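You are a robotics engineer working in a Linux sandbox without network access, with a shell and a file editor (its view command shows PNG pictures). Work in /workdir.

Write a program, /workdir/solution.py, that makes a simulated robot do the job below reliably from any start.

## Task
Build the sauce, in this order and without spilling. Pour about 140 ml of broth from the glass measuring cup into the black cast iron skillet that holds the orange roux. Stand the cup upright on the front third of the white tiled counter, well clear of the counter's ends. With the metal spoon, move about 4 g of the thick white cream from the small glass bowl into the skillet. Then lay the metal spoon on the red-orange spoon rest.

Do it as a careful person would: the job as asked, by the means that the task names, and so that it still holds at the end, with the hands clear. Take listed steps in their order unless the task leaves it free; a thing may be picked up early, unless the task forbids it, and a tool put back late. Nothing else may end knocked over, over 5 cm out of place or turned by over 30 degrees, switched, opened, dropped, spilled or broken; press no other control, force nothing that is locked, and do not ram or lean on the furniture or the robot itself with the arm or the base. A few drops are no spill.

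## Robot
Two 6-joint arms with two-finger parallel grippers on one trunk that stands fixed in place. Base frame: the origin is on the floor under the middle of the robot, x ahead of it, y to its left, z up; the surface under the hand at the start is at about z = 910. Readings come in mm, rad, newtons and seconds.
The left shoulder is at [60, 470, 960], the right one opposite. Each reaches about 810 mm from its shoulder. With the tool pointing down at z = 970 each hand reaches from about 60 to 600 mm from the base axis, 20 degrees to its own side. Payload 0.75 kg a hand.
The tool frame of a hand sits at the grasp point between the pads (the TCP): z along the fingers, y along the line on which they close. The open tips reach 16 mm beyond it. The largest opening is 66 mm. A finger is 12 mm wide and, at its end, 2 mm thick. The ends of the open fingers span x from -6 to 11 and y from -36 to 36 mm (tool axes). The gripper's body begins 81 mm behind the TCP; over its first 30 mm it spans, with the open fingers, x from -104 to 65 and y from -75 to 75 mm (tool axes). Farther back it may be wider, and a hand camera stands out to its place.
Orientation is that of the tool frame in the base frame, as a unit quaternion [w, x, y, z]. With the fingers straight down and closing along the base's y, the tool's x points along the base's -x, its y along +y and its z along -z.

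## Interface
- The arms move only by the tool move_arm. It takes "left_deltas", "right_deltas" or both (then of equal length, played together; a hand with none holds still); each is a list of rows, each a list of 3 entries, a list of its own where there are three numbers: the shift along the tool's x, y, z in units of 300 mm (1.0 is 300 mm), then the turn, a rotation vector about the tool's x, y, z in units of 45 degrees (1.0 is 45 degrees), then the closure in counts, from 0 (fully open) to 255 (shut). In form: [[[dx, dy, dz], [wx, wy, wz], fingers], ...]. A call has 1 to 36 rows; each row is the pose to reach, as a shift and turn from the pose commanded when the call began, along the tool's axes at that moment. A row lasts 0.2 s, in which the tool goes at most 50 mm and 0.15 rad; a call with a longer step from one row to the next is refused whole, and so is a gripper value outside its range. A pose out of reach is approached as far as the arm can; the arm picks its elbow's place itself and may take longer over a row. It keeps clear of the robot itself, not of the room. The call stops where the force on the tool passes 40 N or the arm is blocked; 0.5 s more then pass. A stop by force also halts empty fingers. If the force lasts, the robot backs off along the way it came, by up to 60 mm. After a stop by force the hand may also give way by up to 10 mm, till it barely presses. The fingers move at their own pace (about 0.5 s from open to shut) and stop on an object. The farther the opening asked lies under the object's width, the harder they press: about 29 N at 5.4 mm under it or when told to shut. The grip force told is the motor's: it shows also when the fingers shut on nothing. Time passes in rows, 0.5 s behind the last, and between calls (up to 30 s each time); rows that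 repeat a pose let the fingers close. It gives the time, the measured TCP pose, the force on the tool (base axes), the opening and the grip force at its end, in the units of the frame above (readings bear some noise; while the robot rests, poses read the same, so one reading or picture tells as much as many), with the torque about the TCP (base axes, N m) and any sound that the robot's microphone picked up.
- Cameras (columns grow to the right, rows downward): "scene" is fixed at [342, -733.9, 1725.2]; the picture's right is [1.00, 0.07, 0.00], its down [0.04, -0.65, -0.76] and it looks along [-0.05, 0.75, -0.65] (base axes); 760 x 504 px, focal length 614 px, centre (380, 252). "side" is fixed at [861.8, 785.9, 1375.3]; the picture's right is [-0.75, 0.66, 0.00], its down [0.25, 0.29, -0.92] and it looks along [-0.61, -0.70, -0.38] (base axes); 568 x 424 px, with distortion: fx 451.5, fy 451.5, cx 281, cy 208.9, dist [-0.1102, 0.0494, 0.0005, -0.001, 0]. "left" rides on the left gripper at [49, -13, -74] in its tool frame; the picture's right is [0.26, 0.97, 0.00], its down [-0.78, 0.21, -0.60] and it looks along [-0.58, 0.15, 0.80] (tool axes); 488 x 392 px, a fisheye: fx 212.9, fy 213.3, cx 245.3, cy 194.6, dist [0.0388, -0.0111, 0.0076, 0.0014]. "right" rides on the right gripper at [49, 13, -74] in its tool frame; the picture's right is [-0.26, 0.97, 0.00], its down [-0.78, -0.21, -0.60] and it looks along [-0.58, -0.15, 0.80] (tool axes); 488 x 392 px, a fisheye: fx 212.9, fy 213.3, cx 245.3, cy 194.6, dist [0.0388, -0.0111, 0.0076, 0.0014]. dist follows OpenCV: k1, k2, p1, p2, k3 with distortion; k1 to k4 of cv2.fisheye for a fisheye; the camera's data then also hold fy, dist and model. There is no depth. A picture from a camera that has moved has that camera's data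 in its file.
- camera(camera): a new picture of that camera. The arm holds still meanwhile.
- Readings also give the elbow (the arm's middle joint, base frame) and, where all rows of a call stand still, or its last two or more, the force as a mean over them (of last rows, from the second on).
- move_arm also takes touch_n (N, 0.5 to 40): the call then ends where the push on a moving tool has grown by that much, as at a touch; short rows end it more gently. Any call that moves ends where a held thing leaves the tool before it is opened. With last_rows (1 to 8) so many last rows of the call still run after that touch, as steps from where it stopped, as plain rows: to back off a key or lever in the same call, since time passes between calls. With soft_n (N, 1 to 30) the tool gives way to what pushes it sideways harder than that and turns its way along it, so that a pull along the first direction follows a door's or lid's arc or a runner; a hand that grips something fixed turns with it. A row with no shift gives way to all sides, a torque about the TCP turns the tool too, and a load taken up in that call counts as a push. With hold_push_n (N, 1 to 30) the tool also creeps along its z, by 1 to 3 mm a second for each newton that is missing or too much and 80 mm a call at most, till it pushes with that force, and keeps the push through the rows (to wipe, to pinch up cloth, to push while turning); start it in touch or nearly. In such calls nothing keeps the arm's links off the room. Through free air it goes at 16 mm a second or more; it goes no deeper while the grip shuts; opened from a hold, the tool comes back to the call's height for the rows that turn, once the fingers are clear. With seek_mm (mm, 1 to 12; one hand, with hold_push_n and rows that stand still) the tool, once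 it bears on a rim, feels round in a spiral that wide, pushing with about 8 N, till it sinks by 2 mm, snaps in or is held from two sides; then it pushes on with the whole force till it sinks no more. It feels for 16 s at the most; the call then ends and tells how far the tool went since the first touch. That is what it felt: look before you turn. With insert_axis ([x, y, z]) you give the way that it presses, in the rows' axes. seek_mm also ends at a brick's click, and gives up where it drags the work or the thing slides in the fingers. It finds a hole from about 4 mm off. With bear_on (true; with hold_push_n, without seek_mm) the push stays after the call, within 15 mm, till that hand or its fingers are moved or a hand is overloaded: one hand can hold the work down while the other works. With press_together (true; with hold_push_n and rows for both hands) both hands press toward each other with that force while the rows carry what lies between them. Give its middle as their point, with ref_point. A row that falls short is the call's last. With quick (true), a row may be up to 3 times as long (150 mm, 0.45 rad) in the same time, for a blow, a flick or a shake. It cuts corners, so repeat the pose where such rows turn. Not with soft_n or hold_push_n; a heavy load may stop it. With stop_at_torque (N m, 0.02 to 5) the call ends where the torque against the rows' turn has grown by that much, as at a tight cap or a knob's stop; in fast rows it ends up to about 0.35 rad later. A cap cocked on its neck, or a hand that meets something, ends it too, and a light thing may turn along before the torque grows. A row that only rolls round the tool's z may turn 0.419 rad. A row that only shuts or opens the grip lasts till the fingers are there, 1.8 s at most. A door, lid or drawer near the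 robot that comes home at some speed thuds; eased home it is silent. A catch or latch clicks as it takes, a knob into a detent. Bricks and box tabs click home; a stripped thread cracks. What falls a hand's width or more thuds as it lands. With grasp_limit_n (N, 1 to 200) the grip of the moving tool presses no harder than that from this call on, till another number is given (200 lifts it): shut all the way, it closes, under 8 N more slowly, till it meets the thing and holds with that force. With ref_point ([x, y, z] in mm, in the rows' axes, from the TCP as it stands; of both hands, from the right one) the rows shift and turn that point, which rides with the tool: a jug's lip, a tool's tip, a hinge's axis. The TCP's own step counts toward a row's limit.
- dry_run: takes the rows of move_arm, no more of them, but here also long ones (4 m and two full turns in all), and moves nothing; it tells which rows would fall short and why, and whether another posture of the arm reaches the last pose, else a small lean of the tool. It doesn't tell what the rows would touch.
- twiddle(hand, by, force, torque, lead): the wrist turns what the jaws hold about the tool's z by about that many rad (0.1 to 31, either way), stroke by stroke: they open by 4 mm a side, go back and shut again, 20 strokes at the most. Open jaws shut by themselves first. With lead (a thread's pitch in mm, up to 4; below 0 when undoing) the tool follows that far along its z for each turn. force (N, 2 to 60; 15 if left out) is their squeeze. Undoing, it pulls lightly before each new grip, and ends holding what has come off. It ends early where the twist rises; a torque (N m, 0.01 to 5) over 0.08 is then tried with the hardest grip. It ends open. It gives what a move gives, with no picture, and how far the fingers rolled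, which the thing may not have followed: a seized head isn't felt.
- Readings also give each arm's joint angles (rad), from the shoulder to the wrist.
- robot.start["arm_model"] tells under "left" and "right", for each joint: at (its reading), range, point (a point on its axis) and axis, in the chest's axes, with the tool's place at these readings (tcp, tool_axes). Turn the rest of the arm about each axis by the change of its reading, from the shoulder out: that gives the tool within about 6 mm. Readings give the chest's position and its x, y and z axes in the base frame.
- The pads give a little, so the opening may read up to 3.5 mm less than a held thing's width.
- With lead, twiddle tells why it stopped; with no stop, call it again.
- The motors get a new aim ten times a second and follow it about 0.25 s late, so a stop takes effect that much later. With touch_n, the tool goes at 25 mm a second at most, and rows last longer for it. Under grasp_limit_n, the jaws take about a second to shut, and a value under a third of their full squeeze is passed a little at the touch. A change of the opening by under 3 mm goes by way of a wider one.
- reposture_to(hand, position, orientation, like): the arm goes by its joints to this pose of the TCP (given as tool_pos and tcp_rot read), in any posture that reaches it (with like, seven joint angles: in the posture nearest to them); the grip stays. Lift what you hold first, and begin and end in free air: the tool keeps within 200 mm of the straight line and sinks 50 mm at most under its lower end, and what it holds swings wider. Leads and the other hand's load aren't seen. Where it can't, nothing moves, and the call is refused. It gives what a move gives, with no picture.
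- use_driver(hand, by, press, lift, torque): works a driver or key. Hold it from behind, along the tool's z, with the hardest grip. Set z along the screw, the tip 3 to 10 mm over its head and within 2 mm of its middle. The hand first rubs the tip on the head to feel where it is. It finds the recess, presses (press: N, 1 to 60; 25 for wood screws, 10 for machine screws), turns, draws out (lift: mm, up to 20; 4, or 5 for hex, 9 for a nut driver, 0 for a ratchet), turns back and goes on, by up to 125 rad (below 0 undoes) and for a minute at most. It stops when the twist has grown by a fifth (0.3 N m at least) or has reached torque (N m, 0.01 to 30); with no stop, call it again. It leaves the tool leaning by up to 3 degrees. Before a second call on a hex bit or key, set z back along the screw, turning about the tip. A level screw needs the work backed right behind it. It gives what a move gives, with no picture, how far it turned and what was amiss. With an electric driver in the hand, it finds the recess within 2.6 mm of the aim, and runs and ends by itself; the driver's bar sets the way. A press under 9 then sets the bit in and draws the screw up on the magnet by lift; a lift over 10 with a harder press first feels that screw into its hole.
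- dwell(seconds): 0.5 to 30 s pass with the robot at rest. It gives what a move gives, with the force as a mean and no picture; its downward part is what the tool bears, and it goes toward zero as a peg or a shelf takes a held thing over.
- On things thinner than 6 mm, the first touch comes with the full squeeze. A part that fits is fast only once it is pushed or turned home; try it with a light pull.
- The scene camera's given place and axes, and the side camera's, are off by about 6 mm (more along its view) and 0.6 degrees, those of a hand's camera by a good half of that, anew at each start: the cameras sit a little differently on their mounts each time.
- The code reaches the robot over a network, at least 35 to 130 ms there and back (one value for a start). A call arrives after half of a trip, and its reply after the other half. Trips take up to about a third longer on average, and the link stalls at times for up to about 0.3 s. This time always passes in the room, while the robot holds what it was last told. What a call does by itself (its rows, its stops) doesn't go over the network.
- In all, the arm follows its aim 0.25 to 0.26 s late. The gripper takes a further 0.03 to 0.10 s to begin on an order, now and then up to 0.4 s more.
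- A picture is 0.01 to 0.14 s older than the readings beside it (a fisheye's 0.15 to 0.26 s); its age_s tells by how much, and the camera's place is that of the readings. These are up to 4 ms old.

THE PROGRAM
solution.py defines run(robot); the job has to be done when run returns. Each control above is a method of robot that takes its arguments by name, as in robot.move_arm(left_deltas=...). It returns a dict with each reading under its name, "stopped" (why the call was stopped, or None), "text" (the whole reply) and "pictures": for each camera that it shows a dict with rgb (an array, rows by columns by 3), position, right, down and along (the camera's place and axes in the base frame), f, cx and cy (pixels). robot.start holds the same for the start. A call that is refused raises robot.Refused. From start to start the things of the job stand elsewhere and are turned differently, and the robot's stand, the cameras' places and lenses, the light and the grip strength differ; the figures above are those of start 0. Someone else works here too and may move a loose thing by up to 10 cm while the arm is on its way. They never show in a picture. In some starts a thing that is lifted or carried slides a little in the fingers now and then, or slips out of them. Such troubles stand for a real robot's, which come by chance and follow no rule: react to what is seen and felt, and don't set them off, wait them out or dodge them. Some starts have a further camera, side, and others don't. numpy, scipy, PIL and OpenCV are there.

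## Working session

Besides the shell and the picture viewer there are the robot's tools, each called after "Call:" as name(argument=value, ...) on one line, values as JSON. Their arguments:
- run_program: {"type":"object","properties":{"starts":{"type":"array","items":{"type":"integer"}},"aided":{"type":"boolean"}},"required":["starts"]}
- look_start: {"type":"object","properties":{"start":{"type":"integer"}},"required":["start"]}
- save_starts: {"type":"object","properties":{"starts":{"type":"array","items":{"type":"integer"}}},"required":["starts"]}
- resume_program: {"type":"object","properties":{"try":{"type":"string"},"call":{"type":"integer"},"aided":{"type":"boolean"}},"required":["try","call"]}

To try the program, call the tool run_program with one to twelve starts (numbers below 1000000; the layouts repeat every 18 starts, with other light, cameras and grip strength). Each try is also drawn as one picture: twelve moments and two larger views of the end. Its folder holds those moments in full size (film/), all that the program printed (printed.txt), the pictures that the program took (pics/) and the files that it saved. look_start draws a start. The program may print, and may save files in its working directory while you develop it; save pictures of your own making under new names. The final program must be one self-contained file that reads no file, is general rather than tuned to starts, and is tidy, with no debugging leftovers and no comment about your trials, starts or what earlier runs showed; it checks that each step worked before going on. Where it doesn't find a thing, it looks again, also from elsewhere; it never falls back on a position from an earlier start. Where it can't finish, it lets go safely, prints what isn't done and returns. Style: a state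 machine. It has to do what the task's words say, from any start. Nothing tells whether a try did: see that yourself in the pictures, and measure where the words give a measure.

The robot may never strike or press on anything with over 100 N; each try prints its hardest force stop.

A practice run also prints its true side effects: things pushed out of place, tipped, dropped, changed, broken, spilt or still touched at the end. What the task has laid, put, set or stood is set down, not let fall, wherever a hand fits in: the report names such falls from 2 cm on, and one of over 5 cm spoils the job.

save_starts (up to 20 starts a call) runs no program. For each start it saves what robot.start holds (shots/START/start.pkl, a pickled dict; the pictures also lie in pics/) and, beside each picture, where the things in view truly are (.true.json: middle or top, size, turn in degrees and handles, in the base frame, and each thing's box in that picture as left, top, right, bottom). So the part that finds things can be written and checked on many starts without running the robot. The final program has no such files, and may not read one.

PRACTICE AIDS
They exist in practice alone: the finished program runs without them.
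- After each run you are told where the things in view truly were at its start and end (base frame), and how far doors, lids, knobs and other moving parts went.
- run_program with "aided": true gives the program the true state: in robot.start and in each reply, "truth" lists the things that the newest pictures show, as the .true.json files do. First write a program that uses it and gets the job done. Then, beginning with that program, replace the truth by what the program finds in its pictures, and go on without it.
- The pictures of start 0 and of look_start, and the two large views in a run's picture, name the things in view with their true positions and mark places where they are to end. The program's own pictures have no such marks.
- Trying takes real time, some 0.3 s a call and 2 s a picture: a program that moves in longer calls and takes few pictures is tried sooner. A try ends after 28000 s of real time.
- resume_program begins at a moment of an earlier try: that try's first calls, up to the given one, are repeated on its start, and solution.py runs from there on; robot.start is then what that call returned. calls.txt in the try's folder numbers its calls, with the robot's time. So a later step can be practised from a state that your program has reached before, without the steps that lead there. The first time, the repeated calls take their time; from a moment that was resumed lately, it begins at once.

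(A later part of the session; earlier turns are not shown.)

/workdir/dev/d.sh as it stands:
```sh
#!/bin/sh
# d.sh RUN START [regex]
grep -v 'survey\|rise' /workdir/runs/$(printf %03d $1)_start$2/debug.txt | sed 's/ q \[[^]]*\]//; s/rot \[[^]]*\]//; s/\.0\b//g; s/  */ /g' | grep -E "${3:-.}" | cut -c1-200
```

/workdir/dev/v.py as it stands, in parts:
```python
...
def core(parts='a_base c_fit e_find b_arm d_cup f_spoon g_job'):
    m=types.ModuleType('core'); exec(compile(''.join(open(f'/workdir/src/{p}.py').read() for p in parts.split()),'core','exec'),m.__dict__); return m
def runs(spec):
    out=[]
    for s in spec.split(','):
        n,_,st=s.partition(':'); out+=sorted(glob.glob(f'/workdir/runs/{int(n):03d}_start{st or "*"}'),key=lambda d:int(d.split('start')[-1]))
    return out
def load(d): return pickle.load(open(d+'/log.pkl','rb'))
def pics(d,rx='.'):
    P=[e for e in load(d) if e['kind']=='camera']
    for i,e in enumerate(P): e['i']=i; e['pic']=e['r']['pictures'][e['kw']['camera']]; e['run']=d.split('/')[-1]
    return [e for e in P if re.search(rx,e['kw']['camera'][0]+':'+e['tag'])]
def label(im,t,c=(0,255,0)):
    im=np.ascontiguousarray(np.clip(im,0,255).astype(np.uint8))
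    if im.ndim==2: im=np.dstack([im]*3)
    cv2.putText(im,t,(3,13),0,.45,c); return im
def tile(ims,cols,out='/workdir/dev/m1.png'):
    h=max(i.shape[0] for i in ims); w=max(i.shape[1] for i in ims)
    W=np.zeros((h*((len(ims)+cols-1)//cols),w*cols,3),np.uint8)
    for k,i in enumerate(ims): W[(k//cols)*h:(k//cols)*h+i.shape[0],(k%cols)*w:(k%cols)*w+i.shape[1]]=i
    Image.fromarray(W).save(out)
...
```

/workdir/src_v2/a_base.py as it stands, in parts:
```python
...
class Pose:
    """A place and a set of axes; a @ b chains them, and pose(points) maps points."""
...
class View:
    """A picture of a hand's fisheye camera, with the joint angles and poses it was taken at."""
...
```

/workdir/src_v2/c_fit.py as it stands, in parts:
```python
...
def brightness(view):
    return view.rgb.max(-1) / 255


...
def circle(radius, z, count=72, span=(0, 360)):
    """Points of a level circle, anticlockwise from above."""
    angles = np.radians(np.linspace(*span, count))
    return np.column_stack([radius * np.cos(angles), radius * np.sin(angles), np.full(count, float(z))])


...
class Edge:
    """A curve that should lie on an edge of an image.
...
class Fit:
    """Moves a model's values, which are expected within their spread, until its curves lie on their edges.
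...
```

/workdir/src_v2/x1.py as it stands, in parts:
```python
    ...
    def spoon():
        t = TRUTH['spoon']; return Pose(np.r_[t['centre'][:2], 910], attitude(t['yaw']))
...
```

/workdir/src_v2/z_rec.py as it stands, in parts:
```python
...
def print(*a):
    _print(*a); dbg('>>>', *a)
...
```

Call:
run_program(starts=[22,19,23,30,20,10,21], aided=true)

```text
start 22: the program ran to its end; ended at 94 s after 52 calls; force stops 0; side effects: dessert spoon is still touched; something was spilt; picture: runs/044_start22/film.png
truly, at the start (base frame, mm): measuring cup middle [370.0, -210.0, 959.0], turned -135.0 degrees; cast iron skillet middle [315.0, -35.0, 935.0], turned -135.0 degrees; front counter top [350.0, -120.0, 910.0], turned -90.0 degrees; spoon middle [297.0, 334.0, 919.0], turned 4.0 degrees; prep bowl middle [380.0, 210.0, 932.0], turned -90.0 degrees; spoon rest middle [385.0, 520.0, 917.0], turned 137.0 degrees; roasted chilli middle [546.0, -441.0, 938.0], turned -52.0 degrees; roasted chilli middle [543.0, -546.0, 938.0], turned 50.0 degrees; roasted chilli middle [616.0, -461.0, 939.0], turned -110.0 degrees; roasted chilli middle [609.0, -575.0, 938.0], turned 125.0 degrees; wooden board middle [615.0, -565.0, 919.0], turned -89.0 degrees; top drawer middle [455.0, 430.0, 780.0], slid to 0.0 (shut 0.0, open 475.0); roasted chilli middle [684.0, -439.0, 936.0], turned -78.0 degrees; sausage half slice middle [656.0, 362.0, 935.0], turned -178.0 degrees; roasted chilli middle [678.0, -562.0, 937.0], turned 68.0 degrees; sausage slice middle [645.0, 427.0, 935.0], turned -23.0 degrees
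truly, at the end (base frame, mm): measuring cup middle [370.0, -210.0, 959.0], turned -135.0 degrees; cast iron skillet middle [315.0, -35.0, 935.0], turned -135.0 degrees; front counter top [350.0, -120.0, 910.0], turned -90.0 degrees; spoon middle [234.0, 329.0, 1024.0], turned 4.0 degrees; prep bowl middle [380.0, 210.0, 932.0], turned -90.0 degrees; spoon rest middle [385.0, 520.0, 917.0], turned 137.0 degrees; roasted chilli middle [546.0, -441.0, 938.0], turned -52.0 degrees; roasted chilli middle [543.0, -546.0, 938.0], turned 50.0 degrees; top drawer middle [455.0, 430.0, 780.0], slid to 0.0 (shut 0.0, open 475.0); roasted chilli middle [616.0, -461.0, 939.0], turned -110.0 degrees; roasted chilli middle [609.0, -575.0, 938.0], turned 125.0 degrees; wooden board middle [615.0, -565.0, 919.0], turned -89.0 degrees; sausage slice middle [645.0, 427.0, 935.0], turned -23.0 degrees; sausage half slice middle [656.0, 362.0, 935.0], turned -178.0 degrees; sausage half slice middle [661.0, 406.0, 934.0], turned 100.0 degrees; shrimp piece middle [670.0, 295.0, 936.0], turned 179.0 degrees
truly, parts that move: top drawer slides from 0 (shut) to 475 (open) mm: 0 at the start, 0 to 0 on the way, 0 at the end; second drawer slides from 0 (shut) to 475 (open) mm: 0 at the start, 0 to 0 on the way, 0 at the end
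RES 4.19 3.94 0.0
wall 310 began 02:34:26

start 19: the program ran to its end; ended at 102 s after 56 calls; force stops 0; side effects: spilled 4 ml or g; dessert spoon is still touched; something was spilt; picture: runs/044_start19/film.png
truly, at the start (base frame, mm): measuring cup middle [370.0, -210.0, 959.0], turned -135.0 degrees; cast iron skillet middle [315.0, -35.0, 935.0], turned -135.0 degrees; front counter top [350.0, -120.0, 910.0], turned -90.0 degrees; spoon middle [368.0, 381.0, 919.0], turned -3.0 degrees; prep bowl middle [380.0, 210.0, 932.0], turned -90.0 degrees; spoon rest middle [373.0, 498.0, 917.0], turned 90.0 degrees; roasted chilli middle [546.0, -441.0, 938.0], turned -52.0 degrees; roasted chilli middle [543.0, -546.0, 938.0], turned 50.0 degrees; roasted chilli middle [616.0, -461.0, 939.0], turned -110.0 degrees; roasted chilli middle [609.0, -575.0, 938.0], turned 125.0 degrees; wooden board middle [615.0, -565.0, 919.0], turned -89.0 degrees; roasted chilli middle [684.0, -439.0, 936.0], turned -78.0 degrees; roasted chilli middle [678.0, -562.0, 937.0], turned 68.0 degrees
truly, at the end (base frame, mm): measuring cup middle [370.0, -210.0, 959.0], turned -135.0 degrees; cast iron skillet middle [315.0, -35.0, 935.0], turned -135.0 degrees; front counter top [350.0, -120.0, 910.0], turned -90.0 degrees; spoon middle [307.0, 358.0, 1023.0], turned 19.0 degrees; prep bowl middle [380.0, 210.0, 932.0], turned -90.0 degrees; spoon rest middle [373.0, 498.0, 917.0], turned 90.0 degrees; top drawer middle [455.0, 430.0, 780.0], slid to 0.0 (shut 0.0, open 475.0); roasted chilli middle [546.0, -441.0, 938.0], turned -52.0 degrees; roasted chilli middle [543.0, -546.0, 938.0], turned 50.0 degrees; sausage slice middle [645.0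, 427.0, 935.0], turned -23.0 degrees; sausage half slice middle [656.0, 362.0, 935.0], turned -178.0 degrees; sausage half slice middle [661.0, 406.0, 934.0], turned 100.0 degrees; shrimp piece middle [670.0, 295.0, 936.0], turned 179.0 degrees; sausage half slice middle [677.0, 354.0, 935.0], turned 178.0 degrees; sausage slice middle [672.0, 445.0, 934.0], turned 44.0 degrees; roasted chilli middle [616.0, -461.0, 939.0], turned -110.0 degrees
truly, parts that move: top drawer slides from 0 (shut) to 475 (open) mm: 0 at the start, 0 to 0 on the way, 0 at the end; second drawer slides from 0 (shut) to 475 (open) mm: 0 at the start, 0 to 0 on the way, 0 at the end
RES 3.4 3.26 0.0
wall 283 began 02:35:58

start 23: the program ran to its end; ended at 95 s after 51 calls; force stops 0; side effects: spilled 4 ml or g; dessert spoon is still touched; something was spilt; picture: runs/044_start23/film.png
truly, at the start (base frame, mm): measuring cup middle [370.0, -310.0, 959.0], turned -135.0 degrees; cast iron skillet middle [315.0, -135.0, 935.0], turned -135.0 degrees; front counter top [350.0, -220.0, 910.0], turned -90.0 degrees; spoon middle [346.0, 224.0, 919.0], turned 4.0 degrees; prep bowl middle [380.0, 110.0, 932.0], turned -90.0 degrees; spoon rest middle [308.0, 370.0, 917.0], turned 82.0 degrees
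truly, at the end (base frame, mm): measuring cup middle [370.0, -310.0, 959.0], turned -135.0 degrees; cast iron skillet middle [315.0, -135.0, 935.0], turned -135.0 degrees; front counter top [350.0, -220.0, 910.0], turned -90.0 degrees; spoon middle [282.0, 233.0, 1023.0], turned -7.0 degrees; prep bowl middle [380.0, 110.0, 932.0], turned -90.0 degrees; spoon rest middle [308.0, 370.0, 917.0], turned 82.0 degrees; top drawer middle [456.0, 330.0, 780.0], slid to 0.0 (shut 0.0, open 475.0); sausage slice middle [645.0, 326.0, 935.0], turned -23.0 degrees; sausage half slice middle [656.0, 262.0, 935.0], turned -178.0 degrees; sausage half slice middle [661.0, 306.0, 934.0], turned 100.0 degrees; shrimp piece middle [670.0, 195.0, 936.0], turned 179.0 degrees; sausage half slice middle [677.0, 254.0, 935.0], turned 178.0 degrees; shrimp piece middle [678.0, 178.0, 935.0], turned 176.0 degrees; shrimp piece middle [684.0, 211.0, 936.0], turned 179.0 degrees; shrimp piece middle [674.0, 141.0, 935.0], turned -102.0 degrees; sausage slice middle [672.0, 345.0, 934.0], turned 44.0 degrees
truly, parts that move: top drawer slides from 0 (shut) to 475 (open) mm: 0 at the start, 0 to 0 on the way, 0 at the end; second drawer slides from 0 (shut) to 475 (open) mm: 0 at the start, 0 to 0 on the way, 0 at the end
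RES 3.83 3.69 3.73
wall 314 began 02:34:29

start 30: the program ran to its end; ended at 96 s after 56 calls; force stops 0; side effects: spilled 4 ml or g; dessert spoon is still touched; something was spilt; picture: runs/044_start30/film.png
truly, at the start (base frame, mm): measuring cup middle [420.0, -160.0, 959.0], turned -135.0 degrees; cast iron skillet middle [365.0, 15.0, 935.0], turned -135.0 degrees; front counter top [400.0, -70.0, 910.0], turned -90.0 degrees; spoon middle [386.0, 420.0, 919.0], turned 165.0 degrees; prep bowl middle [430.0, 260.0, 932.0], turned -90.0 degrees; spoon rest middle [410.0, 535.0, 917.0], turned -90.0 degrees; roasted chilli middle [593.0, -496.0, 938.0], turned 50.0 degrees; roasted chilli middle [596.0, -391.0, 938.0], turned -52.0 degrees; roasted chilli middle [659.0, -525.0, 938.0], turned 125.0 degrees; roasted chilli middle [666.0, -411.0, 939.0], turned -110.0 degrees; wooden board middle [665.0, -515.0, 919.0], turned -89.0 degrees
truly, at the end (base frame, mm): measuring cup middle [420.0, -160.0, 959.0], turned -135.0 degrees; cast iron skillet middle [365.0, 15.0, 935.0], turned -135.0 degrees; front counter top [400.0, -70.0, 910.0], turned -90.0 degrees; spoon middle [325.0, 392.0, 1024.0], turned 25.0 degrees; prep bowl middle [430.0, 260.0, 932.0], turned -90.0 degrees; spoon rest middle [410.0, 535.0, 917.0], turned -90.0 degrees; roasted chilli middle [593.0, -496.0, 938.0], turned 50.0 degrees; roasted chilli middle [596.0, -391.0, 938.0], turned -52.0 degrees; sausage slice middle [695.0, 477.0, 935.0], turned -23.0 degrees; sausage half slice middle [706.0, 412.0, 935.0], turned -178.0 degrees; sausage half slice middle [711.0, 456.0, 934.0], turned 100.0 degrees; shrimp piece middle [720.0, 345.0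, 936.0], turned 179.0 degrees; sausage half slice middle [727.0, 404.0, 935.0], turned 178.0 degrees; shrimp piece middle [728.0, 328.0, 935.0], turned 176.0 degrees; sausage slice middle [722.0, 495.0, 934.0], turned 44.0 degrees; shrimp piece middle [734.0, 361.0, 936.0], turned 179.0 degrees
truly, parts that move: top drawer slides from 0 (shut) to 475 (open) mm: 0 at the start, 0 to 0 on the way, 0 at the end
RES 4.08 4.04 3.03
wall 326 began 02:34:09

start 20: the program ran to its end; ended at 103 s after 57 calls; force stops 0; side effects: spilled 4 ml or g; dessert spoon is still touched; something was spilt; picture: runs/044_start20/film.png
truly, at the start (base frame, mm): measuring cup middle [370.0, -160.0, 959.0], turned -135.0 degrees; cast iron skillet middle [315.0, 15.0, 935.0], turned -135.0 degrees; front counter top [350.0, -70.0, 910.0], turned -90.0 degrees; spoon middle [340.0, 390.0, 919.0], turned -90.0 degrees; prep bowl middle [380.0, 260.0, 932.0], turned -90.0 degrees; spoon rest middle [423.0, 471.0, 917.0], turned -1.0 degrees; roasted chilli middle [543.0, -496.0, 938.0], turned 50.0 degrees; roasted chilli middle [546.0, -391.0, 938.0], turned -52.0 degrees; roasted chilli middle [609.0, -525.0, 938.0], turned 125.0 degrees; roasted chilli middle [616.0, -411.0, 939.0], turned -110.0 degrees; wooden board middle [615.0, -515.0, 919.0], turned -89.0 degrees; shrimp piece middle [674.0, 292.0, 935.0], turned -102.0 degrees; shrimp piece middle [670.0, 345.0, 936.0], turned 179.0 degrees; roasted chilli middle [678.0, -512.0, 937.0], turned 68.0 degrees; shrimp piece middle [681.0, 269.0, 936.0], turned -61.0 degrees; shrimp piece middle [678.0, 328.0, 935.0], turned 176.0 degrees
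truly, at the end (base frame, mm): measuring cup middle [370.0, -160.0, 959.0], turned -135.0 degrees; cast iron skillet middle [315.0, 15.0, 935.0], turned -135.0 degrees; front counter top [350.0, -70.0, 910.0], turned -90.0 degrees; spoon middle [301.0, 443.0, 1021.0], turned 35.0 degrees; prep bowl middle [380.0, 260.0, 932.0], turned -90.0 degrees; spoon rest middle [423.0, 471.0, 917.0], turned -1.0 degrees; top drawer middle [455.0, 480.0, 780.0], slid to 0.0 (shut 0.0, open 475.0); roasted chilli middle [543.0, -496.0, 938.0], turned 50.0 degrees; roasted chilli middle [546.0, -391.0, 938.0], turned -52.0 degrees; sausage slice middle [645.0, 477.0, 935.0], turned -23.0 degrees; sausage half slice middle [656.0, 412.0, 935.0], turned -178.0 degrees; sausage half slice middle [661.0, 456.0, 934.0], turned 100.0 degrees; sausage slice middle [672.0, 495.0, 934.0], turned 44.0 degrees; roasted chilli middle [609.0, -525.0, 938.0], turned 125.0 degrees; sausage half slice middle [677.0, 404.0, 935.0], turned 178.0 degrees; sausage slice middle [679.0, 499.0, 941.0], turned -156.0 degrees
truly, parts that move: top drawer slides from 0 (shut) to 475 (open) mm: 0 at the start, 0 to 0 on the way, 0 at the end; second drawer slides from 0 (shut) to 475 (open) mm: 0 at the start, 0 to 0 on the way, 0 at the end
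RES 3.76 3.78 3.45
wall 300 began 02:35:42

start 10: the program ran to its end; ended at 98 s after 55 calls; force stops 0; side effects: spilled 4 ml or g; dessert spoon is still touched; something was spilt; picture: runs/044_start10/film.png
truly, at the start (base frame, mm): measuring cup middle [420.0, -260.0, 959.0], turned -135.0 degrees; cast iron skillet middle [365.0, -85.0, 935.0], turned -135.0 degrees; front counter top [400.0, -170.0, 910.0], turned -90.0 degrees; spoon middle [370.0, 313.0, 919.0], turned 169.0 degrees; prep bowl middle [430.0, 160.0, 932.0], turned -90.0 degrees; spoon rest middle [398.0, 423.0, 917.0], turned 87.0 degrees; roasted chilli middle [596.0, -491.0, 938.0], turned -52.0 degrees; roasted chilli middle [593.0, -596.0, 938.0], turned 50.0 degrees; roasted chilli middle [666.0, -511.0, 939.0], turned -110.0 degrees; roasted chilli middle [659.0, -625.0, 938.0], turned 125.0 degrees
truly, at the end (base frame, mm): measuring cup middle [420.0, -260.0, 959.0], turned -135.0 degrees; cast iron skillet middle [365.0, -85.0, 935.0], turned -135.0 degrees; front counter top [400.0, -170.0, 910.0], turned -90.0 degrees; spoon middle [304.0, 304.0, 1024.0], turned 8.0 degrees; prep bowl middle [430.0, 160.0, 932.0], turned -90.0 degrees; spoon rest middle [398.0, 423.0, 917.0], turned 87.0 degrees; roasted chilli middle [596.0, -491.0, 938.0], turned -52.0 degrees; roasted chilli middle [593.0, -596.0, 938.0], turned 50.0 degrees; sausage slice middle [695.0, 377.0, 935.0], turned -23.0 degrees; sausage half slice middle [706.0, 312.0, 935.0], turned -178.0 degrees; sausage half slice middle [711.0, 356.0, 934.0], turned 100.0 degrees; shrimp piece middle [720.0, 245.0, 936.0], turned 179.0 degrees; roasted chilli middle [666.0,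 -511.0, 939.0], turned -110.0 degrees; sausage half slice middle [727.0, 304.0, 935.0], turned 178.0 degrees; sausage slice middle [722.0, 395.0, 934.0], turned 44.0 degrees; shrimp piece middle [728.0, 228.0, 935.0], turned 176.0 degrees
truly, parts that move: top drawer slides from 0 (shut) to 475 (open) mm: 0 at the start, 0 to 0 on the way, 0 at the end
RES 4.35 4.74 3.52
wall 345 began 02:34:26

start 21: the program ran to its end; ended at 116 s after 64 calls; force stops 0; side effects: spilled 5 ml or g; dessert spoon is still touched; something was spilt; picture: runs/044_start21/film.png
truly, at the start (base frame, mm): measuring cup middle [420.0, -260.0, 959.0], turned -135.0 degrees; cast iron skillet middle [365.0, -85.0, 935.0], turned -135.0 degrees; front counter top [400.0, -170.0, 910.0], turned -90.0 degrees; spoon middle [447.0, 331.0, 919.0], turned -166.0 degrees; prep bowl middle [430.0, 160.0, 932.0], turned -90.0 degrees; spoon rest middle [410.0, 435.0, 917.0], turned -90.0 degrees; roasted chilli middle [596.0, -491.0, 938.0], turned -52.0 degrees; roasted chilli middle [593.0, -596.0, 938.0], turned 50.0 degrees; roasted chilli middle [666.0, -511.0, 939.0], turned -110.0 degrees; roasted chilli middle [659.0, -625.0, 938.0], turned 125.0 degrees
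truly, at the end (base frame, mm): measuring cup middle [420.0, -260.0, 959.0], turned -135.0 degrees; cast iron skillet middle [365.0, -85.0, 935.0], turned -135.0 degrees; front counter top [400.0, -170.0, 910.0], turned -90.0 degrees; spoon middle [381.0, 316.0, 1022.0], turned 14.0 degrees; prep bowl middle [430.0, 160.0, 932.0], turned -90.0 degrees; spoon rest middle [410.0, 435.0, 917.0], turned -90.0 degrees; sausage slice middle [695.0, 377.0, 935.0], turned -23.0 degrees; sausage half slice middle [706.0, 312.0, 935.0], turned -178.0 degrees; sausage half slice middle [711.0, 356.0, 934.0], turned 100.0 degrees; shrimp piece middle [720.0, 245.0, 936.0], turned 179.0 degrees; sausage half slice middle [727.0, 304.0, 935.0], turned 178.0 degrees; sausage slice middle [722.0, 395.0, 934.0], turned 44.0 degrees; sausage slice middle [729.0, 399.0, 941.0], turned -156.0 degrees; sausage slice middle [738.0, 353.0, 941.0], turned 3.0 degrees; shrimp piece middle [734.0, 261.0, 936.0], turned 179.0 degrees; shrimp piece middle [728.0, 228.0, 935.0], turned 176.0 degrees
truly, parts that move: top drawer slides from 0 (shut) to 475 (open) mm: 0 at the start, 0 to 0 on the way, 0 at the end
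RES 4.65 4.48 4.26
wall 373 began 02:35:59
```

```bash
cd /workdir/dev; python v.py 44:22,44:19,44:30 '^l:(scoop.watch_spoon|watch_spoon|empty)' 8 1.6 200 0 340 140; ./d.sh 44 22 'spoon 0|load|dipped|bowl 0' | cut -c1-120
```

```text
spoon 0.87 3.2 [93.92 3.84 17.54] -1.96 17.38
spoon 0.84 3.2 [93.92 3.83 17.87] -2.04 17.57
spoon 0.89 3.2 [93.88 3.87 18.16] -2.17 17.87
bowl 0.62 [ 0.26 -1.1 -0.63]
dipped 927.96 926.12 938.66
spoon 0.79 3.2 [94.11 4.06 17.99] -2.08 17.45
load 5.77
spoon 0.87 3.2 [93.95 4.06 18.45] -2.32 18.19
bowl 0.63 [-0.37 1.26 2.59]
dipped 928.85 930.4 941.26
spoon 0.81 3.2 [94.08 4.29 18.02] -2.07 18
load 4.19
spoon 0.78 3.2 [93.96 4.46 18.23] -2.2 17.91
spoon 0.84 3.2 [93.91 4.25 18.32] -2.27 18.34
spoon 0.8 3.2 [93.88 4. 18.73] -2.53 17.96
```

View /workdir/dev/m1.png

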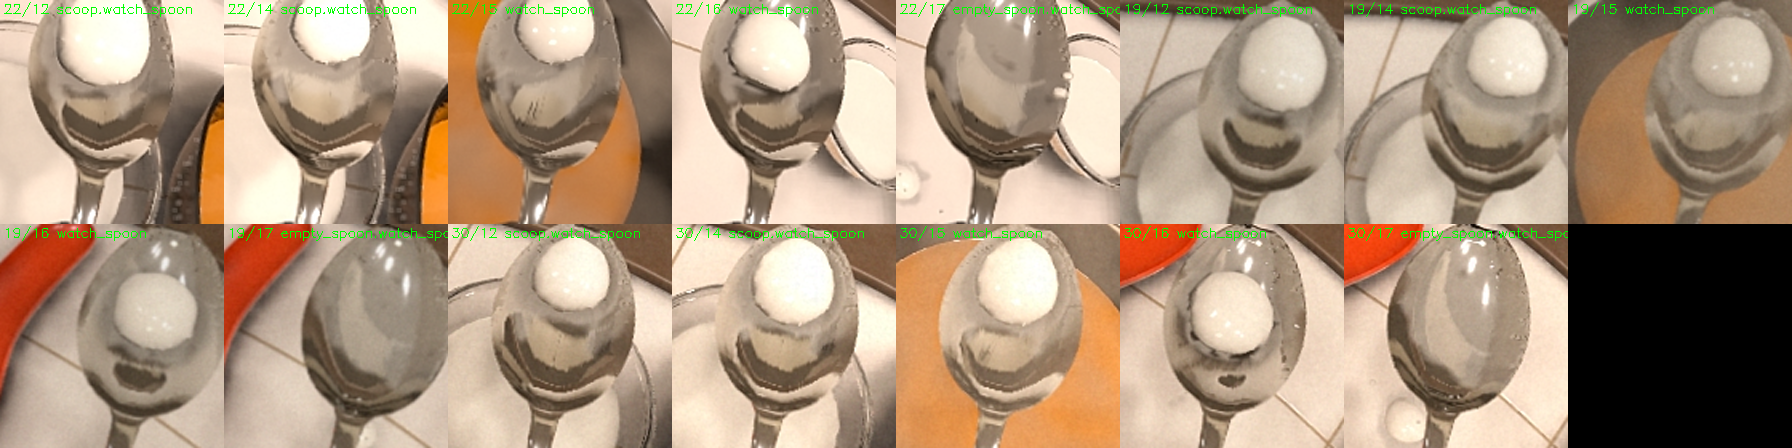

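```bash
cd /workdir/dev; python t54.py 36,40,41,42,43,44 >/dev/null; cat > t57.py <<'E'
from v import *
C=core(); R=pickle.load(open('drops.pkl','rb')); last=None
truth={'042_start106':4,'042_start14':4,'042_start104':4,'042_start100':5,'042_start102':4,'042_start105':5,'042_start2':4,'044_start22':'<=3','044_start19':4,'044_start23':4,'044_start30':4,'044_start20':4,'044_start10':4,'044_start21':5}
for r in R:
    v=C.View(r['pic'],r['angles']); v.pose=C.Pose(*r['pose']); spoon=C.Pose(*r['spoon']); v.clear=r['clear']
    key=r['run'].split('/')[-1]
    if key not in truth and not key.endswith('22'): continue
    def outline(x): return spoon(C.circle(x[2],0,48)*[x[3],1,1]+[x[0],x[1],11])
    E=C.Edge(v,C.brightness(v),outline,-1,0.06)
    f=max([C.Fit([E],[71,0,w,1.22],[5,1.5,1.5,0.13],tries=2) for w in (7,9.5,12,14.5)],key=lambda f:f.support[0])
    x,y,w,k=f.values
    if key!=last: print('\n',key,truth.get(key),end=' ')
    last=key
    if r['kind']=='load': print(f"| {4.1*(np.pi*k*w*w/540)**1.8:.1f} [{x-k*w:.0f},{x+k*w:.0f}] w{w:.1f} s{f.support[0]:.2f} v{f.seen[0]:.1f}",end=' ')
    else: print(f'| e {f.support[0]:.2f}',end='')
E
python t57.py
```

```text
 036_start22 None | 3.9 [58,86] w12.0 s0.93 v0.6 | 3.0 [61,88] w11.1 s0.98 v0.6 | 2.9 [62,87] w11.0 s0.98 v0.6 | e 0.48
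 041_start22 None | 2.3 [65,89] w10.3 s0.84 v0.7 | 5.6 [57,88] w13.2 s0.67 v0.8 | 3.4 [63,90] w11.5 s0.77 v0.7 | 3.3 [63,89] w11.4 s0.76 v0.7 | e 0.47
 042_start2 4 | 4.2 [59,89] w11.5 s0.80 v1.0 | 4.0 [58,88] w11.5 s0.79 v1.0 | 3.9 [59,88] w11.4 s0.79 v1.0 | e 0.40
 042_start14 4 | 3.6 [61,90] w11.0 s0.77 v1.0 | 3.5 [61,90] w11.1 s0.76 v1.0 | 3.5 [62,90] w11.0 s0.75 v1.0 | e 0.38
 042_start100 5 | 3.1 [62,90] w10.8 s0.73 v1.0 | 4.5 [58,91] w11.3 s0.70 v1.0 | 4.7 [59,91] w11.8 s0.72 v1.0 | 5.3 [60,92] w12.3 s0.72 v1.0 | 5.3 [57,91] w11.8 s0.75 v1.0 | e 0.35
 042_start102 4 | 2.8 [63,90] w10.3 s0.73 v1.0 | 4.3 [60,91] w11.7 s0.84 v1.0 | 4.3 [60,90] w11.7 s0.83 v1.0 | 4.6 [57,87] w12.1 s0.77 v1.0 | e 0.32
 042_start104 4 | 3.4 [62,90] w11.1 s0.66 v1.0 | 4.0 [60,90] w11.4 s0.71 v1.0 | 4.2 [60,90] w11.7 s0.77 v1.0 | 3.8 [60,90] w11.1 s0.70 v1.0 | e 0.48
 042_start105 5 | 4.5 [59,90] w11.6 s0.80 v1.0 | 4.6 [58,90] w11.7 s0.78 v1.0 | 4.7 [59,90] w11.6 s0.82 v1.0 | e 0.54
 042_start106 4 | 8.6 [54,91] w13.8 s0.61 v1.0 | 2.6 [64,91] w10.2 s0.77 v1.0 | 4.1 [59,89] w11.7 s0.73 v1.0 | 4.1 [59,89] w11.6 s0.73 v1.0 | 4.1 [59,89] w11.6 s0.73 v1.0 | e 0.38
 043_start22 None | 6.8 [54,90] w12.6 s0.74 v0.7 | 6.1 [56,88] w13.4 s0.68 v0.8 | 4.8 [57,88] w12.0 s0.78 v0.8 | 5.6 [58,91] w12.5 s0.81 v0.7 | 3.1 [63,89] w11.3 s0.73 v0.8 | 2.9 [63,89] w11.2 s0.73 v0.8 | e 0.39
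 044_start10 4 | 5.6 [57,90] w12.6 s0.84 v1.0 | 3.0 [63,90] w10.9 s0.86 v1.0 | 4.3 [59,90] w11.6 s0.80 v1.0 | 4.7 [59,91] w11.8 s0.77 v1.0 | 3.4 [48,74] w11.7 s0.85 v1.0 | e 0.37
 044_start19 4 | 5.1 [58,91] w12.0 s0.79 v1.0 | 3.4 [62,91] w11.0 s0.76 v1.0 | 3.2 [63,91] w10.8 s0.74 v1.0 | 2.7 [54,78] w11.4 s0.87 v1.0 | e 0.26
 044_start20 4 | 2.8 [64,90] w10.5 s0.76 v1.0 | 3.7 [62,91] w11.2 s0.74 v1.0 | 3.6 [62,91] w11.1 s0.73 v1.0 | 3.3 [54,80] w11.6 s0.86 v1.0 | e 0.34
 044_start21 5 | 5.8 [56,90] w12.3 s0.78 v1.0 | 2.5 [65,91] w10.0 s0.74 v1.0 | 5.0 [59,90] w12.2 s0.73 v1.0 | 2.4 [64,90] w9.8 s0.78 v1.0 | 4.6 [60,90] w11.9 s0.78 v1.0 | 4.4 [59,90] w11.8 s0.76 v1.0 | 4.1 [48,77] w12.2 s0.90 v1.0 | e 0.43
 044_start22 <=3 | 5.5 [57,89] w12.6 s0.67 v0.7 | 3.8 [63,91] w11.8 s0.69 v0.6 | 3.7 [63,91] w11.6 s0.65 v0.6 | 2.2 [55,78] w10.7 s0.79 v1.0 | e 0.51
 044_start23 4 | 2.4 [65,91] w9.9 s0.80 v1.0 | 3.9 [61,90] w11.5 s0.89 v1.0 | 3.6 [61,90] w11.2 s0.71 v1.0 | 3.1 [54,80] w11.6 s0.74 v1.0 | e 0.44
 044_start30 4 | 2.6 [65,90] w10.4 s0.76 v1.0 | 4.0 [60,90] w11.4 s0.85 v1.0 | 4.1 [60,90] w11.5 s0.83 v1.0 | 3.3 [51,77] w11.7 s0.87 v1.0 | e 0.43
```

```bash
cd /workdir/dev; python - <<'E'
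from v import *
ims=[]
for spec in ('41:106','40:14','41:104'):
    P=pics(runs(spec)[0],'scoop.watch_spoon|drop_cream')
    for e in P[-3:]:
        ims.append(label(cv2.resize(e['pic']['rgb'][0:150,180:350],None,fx=3,fy=3,interpolation=cv2.INTER_CUBIC),f"{spec}/{e['i']} {e['tag']}"))
tile(ims,3)
E
./d.sh 41 106 | grep -B9 -A9 'drop_cream.watch_spoon' | cut -c1-170 | head -24;  ./d.sh 40 14 | grep -B9 -A5 'drop_cream.watch_spoon' | cut -c1-170 | head -16
```

```text
spoon 0.76 3.4 [95.22 -0.48 16.02] -1.81 4.59
bowl 0.52 [-1.46 -0.66 0.89]
 #106 t=172.2 w18 l scoop.dip aim [388.9 66.6 976.2] err [ 0.6 -0.6 -0.1] F [-15.6, 17.9, -7] w 3.4 ([375, 71, 973], -13, 31, 916)
dipped 926.87 926.77 935.96
 #107 t=175 w33 l scoop.dip aim [380.2 68.7 994.5] err [ 0.2 -2. -4.7] F [8, -15, 0.5] w 3.4 ([371, 71, 982], -13, 13, 952)
 [pic 40 call 108 left scoop.watch_spoon] ([371, 71, 982], -13, 13, 952)
spoon 0.7 3.4 [95.17 -0.43 17.08] -2.46 4.39
load 4.06
 #109 t=177.7 w66 l drop_cream.carry_spoon aim [ 337.6 -77. 1027.7] err [-2.6 0.4 -1.4] F [-8.7, 25.2, -8.6] w 3.4 ([326, -71, 1019], -25, 7, 999)
 [pic 41 call 110 left drop_cream.watch_spoon] ([326, -71, 1019], -25, 7, 999)
spoon 0.74 3.4 [95.16 -0.16 17.52] -2.78 4.27
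pan [ 2.5 -3.04 1.9 ]
load 2.93
 #111 t=185.8 w115 l drop_cream.empty_spoon.carry_spoon aim [ 358. -53.1 1020.5] err [ 4.9 0.9 -9.8] F [2.2, -16.8, -4.7] w 3.4 ([363, -40, 1012], -68, 87, 991)
 #112 t=188.4 w18 l drop_cream.empty_spoon.carry_spoon aim [ 337.5 -77.2 1027.8] err [-1.2 -1.2 -2.6] F [9.8, -29.5, 6.8] w 3.4 ([327, -73, 1018], -25, 7, 997)
 [pic 42 call 113 left drop_cream.empty_spoon.watch_spoon] ([327, -73, 1018], -25, 7, 997)
spoon 0.88 3.4 [94.99 -0.28 18.56] -3.37 3.74
>>> 2.9 g of cream are in the skillet.
 #114 t=193 w14 l lay_spoon.move_left aim [ 419. 329.7 1058.9] err [-1.7 1. 9.6] F [10.9, -6.8, 4.2] w 3.4 ([406, 335, 1060], 0, 3, 1047)
spoon 0.87 3.2 [94.55 -0.59 15.27] -0.99 1.14
bowl 0.45 [-0.32 -0.67 -1.28]
 #104 t=160.3 w20 l scoop.dip aim [383.5 213.9 973.9] err [ 1.2 1. -0.2] F [-0.7, -1.1, -4.5] w 3.2 ([376, 209, 970], 0, 31, 913)
dipped 925.32 925 932.77
 #105 t=163.1 w24 l scoop.dip aim [375.1 214. 990.9] err [ 1.2 0.5 -0.9] F [9.2, -10.3, -0.1] w 3.2 ([372, 210, 980], 0, 12, 951)
 [pic 37 call 106 left scoop.watch_spoon] ([372, 210, 980], 0, 12, 951)
spoon 0.75 3.2 [94.66 -0.23 15.31] -1.09 2.05
load 4.28
 #107 t=165.9 w18 l drop_cream.carry_spoon aim [ 328.3 67. 1038.2] err [0.4 1.6 0. ] F [-6.8, 14.4, -6.8] w 3.2 ([323, 65, 1028], -18, 6, 1009)
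 [pic 38 call 108 left drop_cream.watch_spoon] ([323, 65, 1028], -18, 6, 1009)
spoon 0.72 3.2 [94.63 -0.25 15.7 ] -1.34 2.27
pan [-0.23 -0.65 -4.35]
load 3.58
 #109 t=174.1 w83 l drop_cream.empty_spoon.carry_spoon aim [ 345.6 93.5 1031.5] err [ 0.7 0. -0.5] F [0.3, -0.3, 4.3] w 3.2 ([350, 98, 1029], -62, 89, 1008)
 #110 t=176.7 w25 l drop_cream.empty_spoon.carry_spoon aim [ 328.4 67. 1038.2] err [-1.9 -2.3 -3.9] F [7.4, -16.4, 2.7] w 3.2 ([321, 61, 1024], -18, 6, 1005)
```

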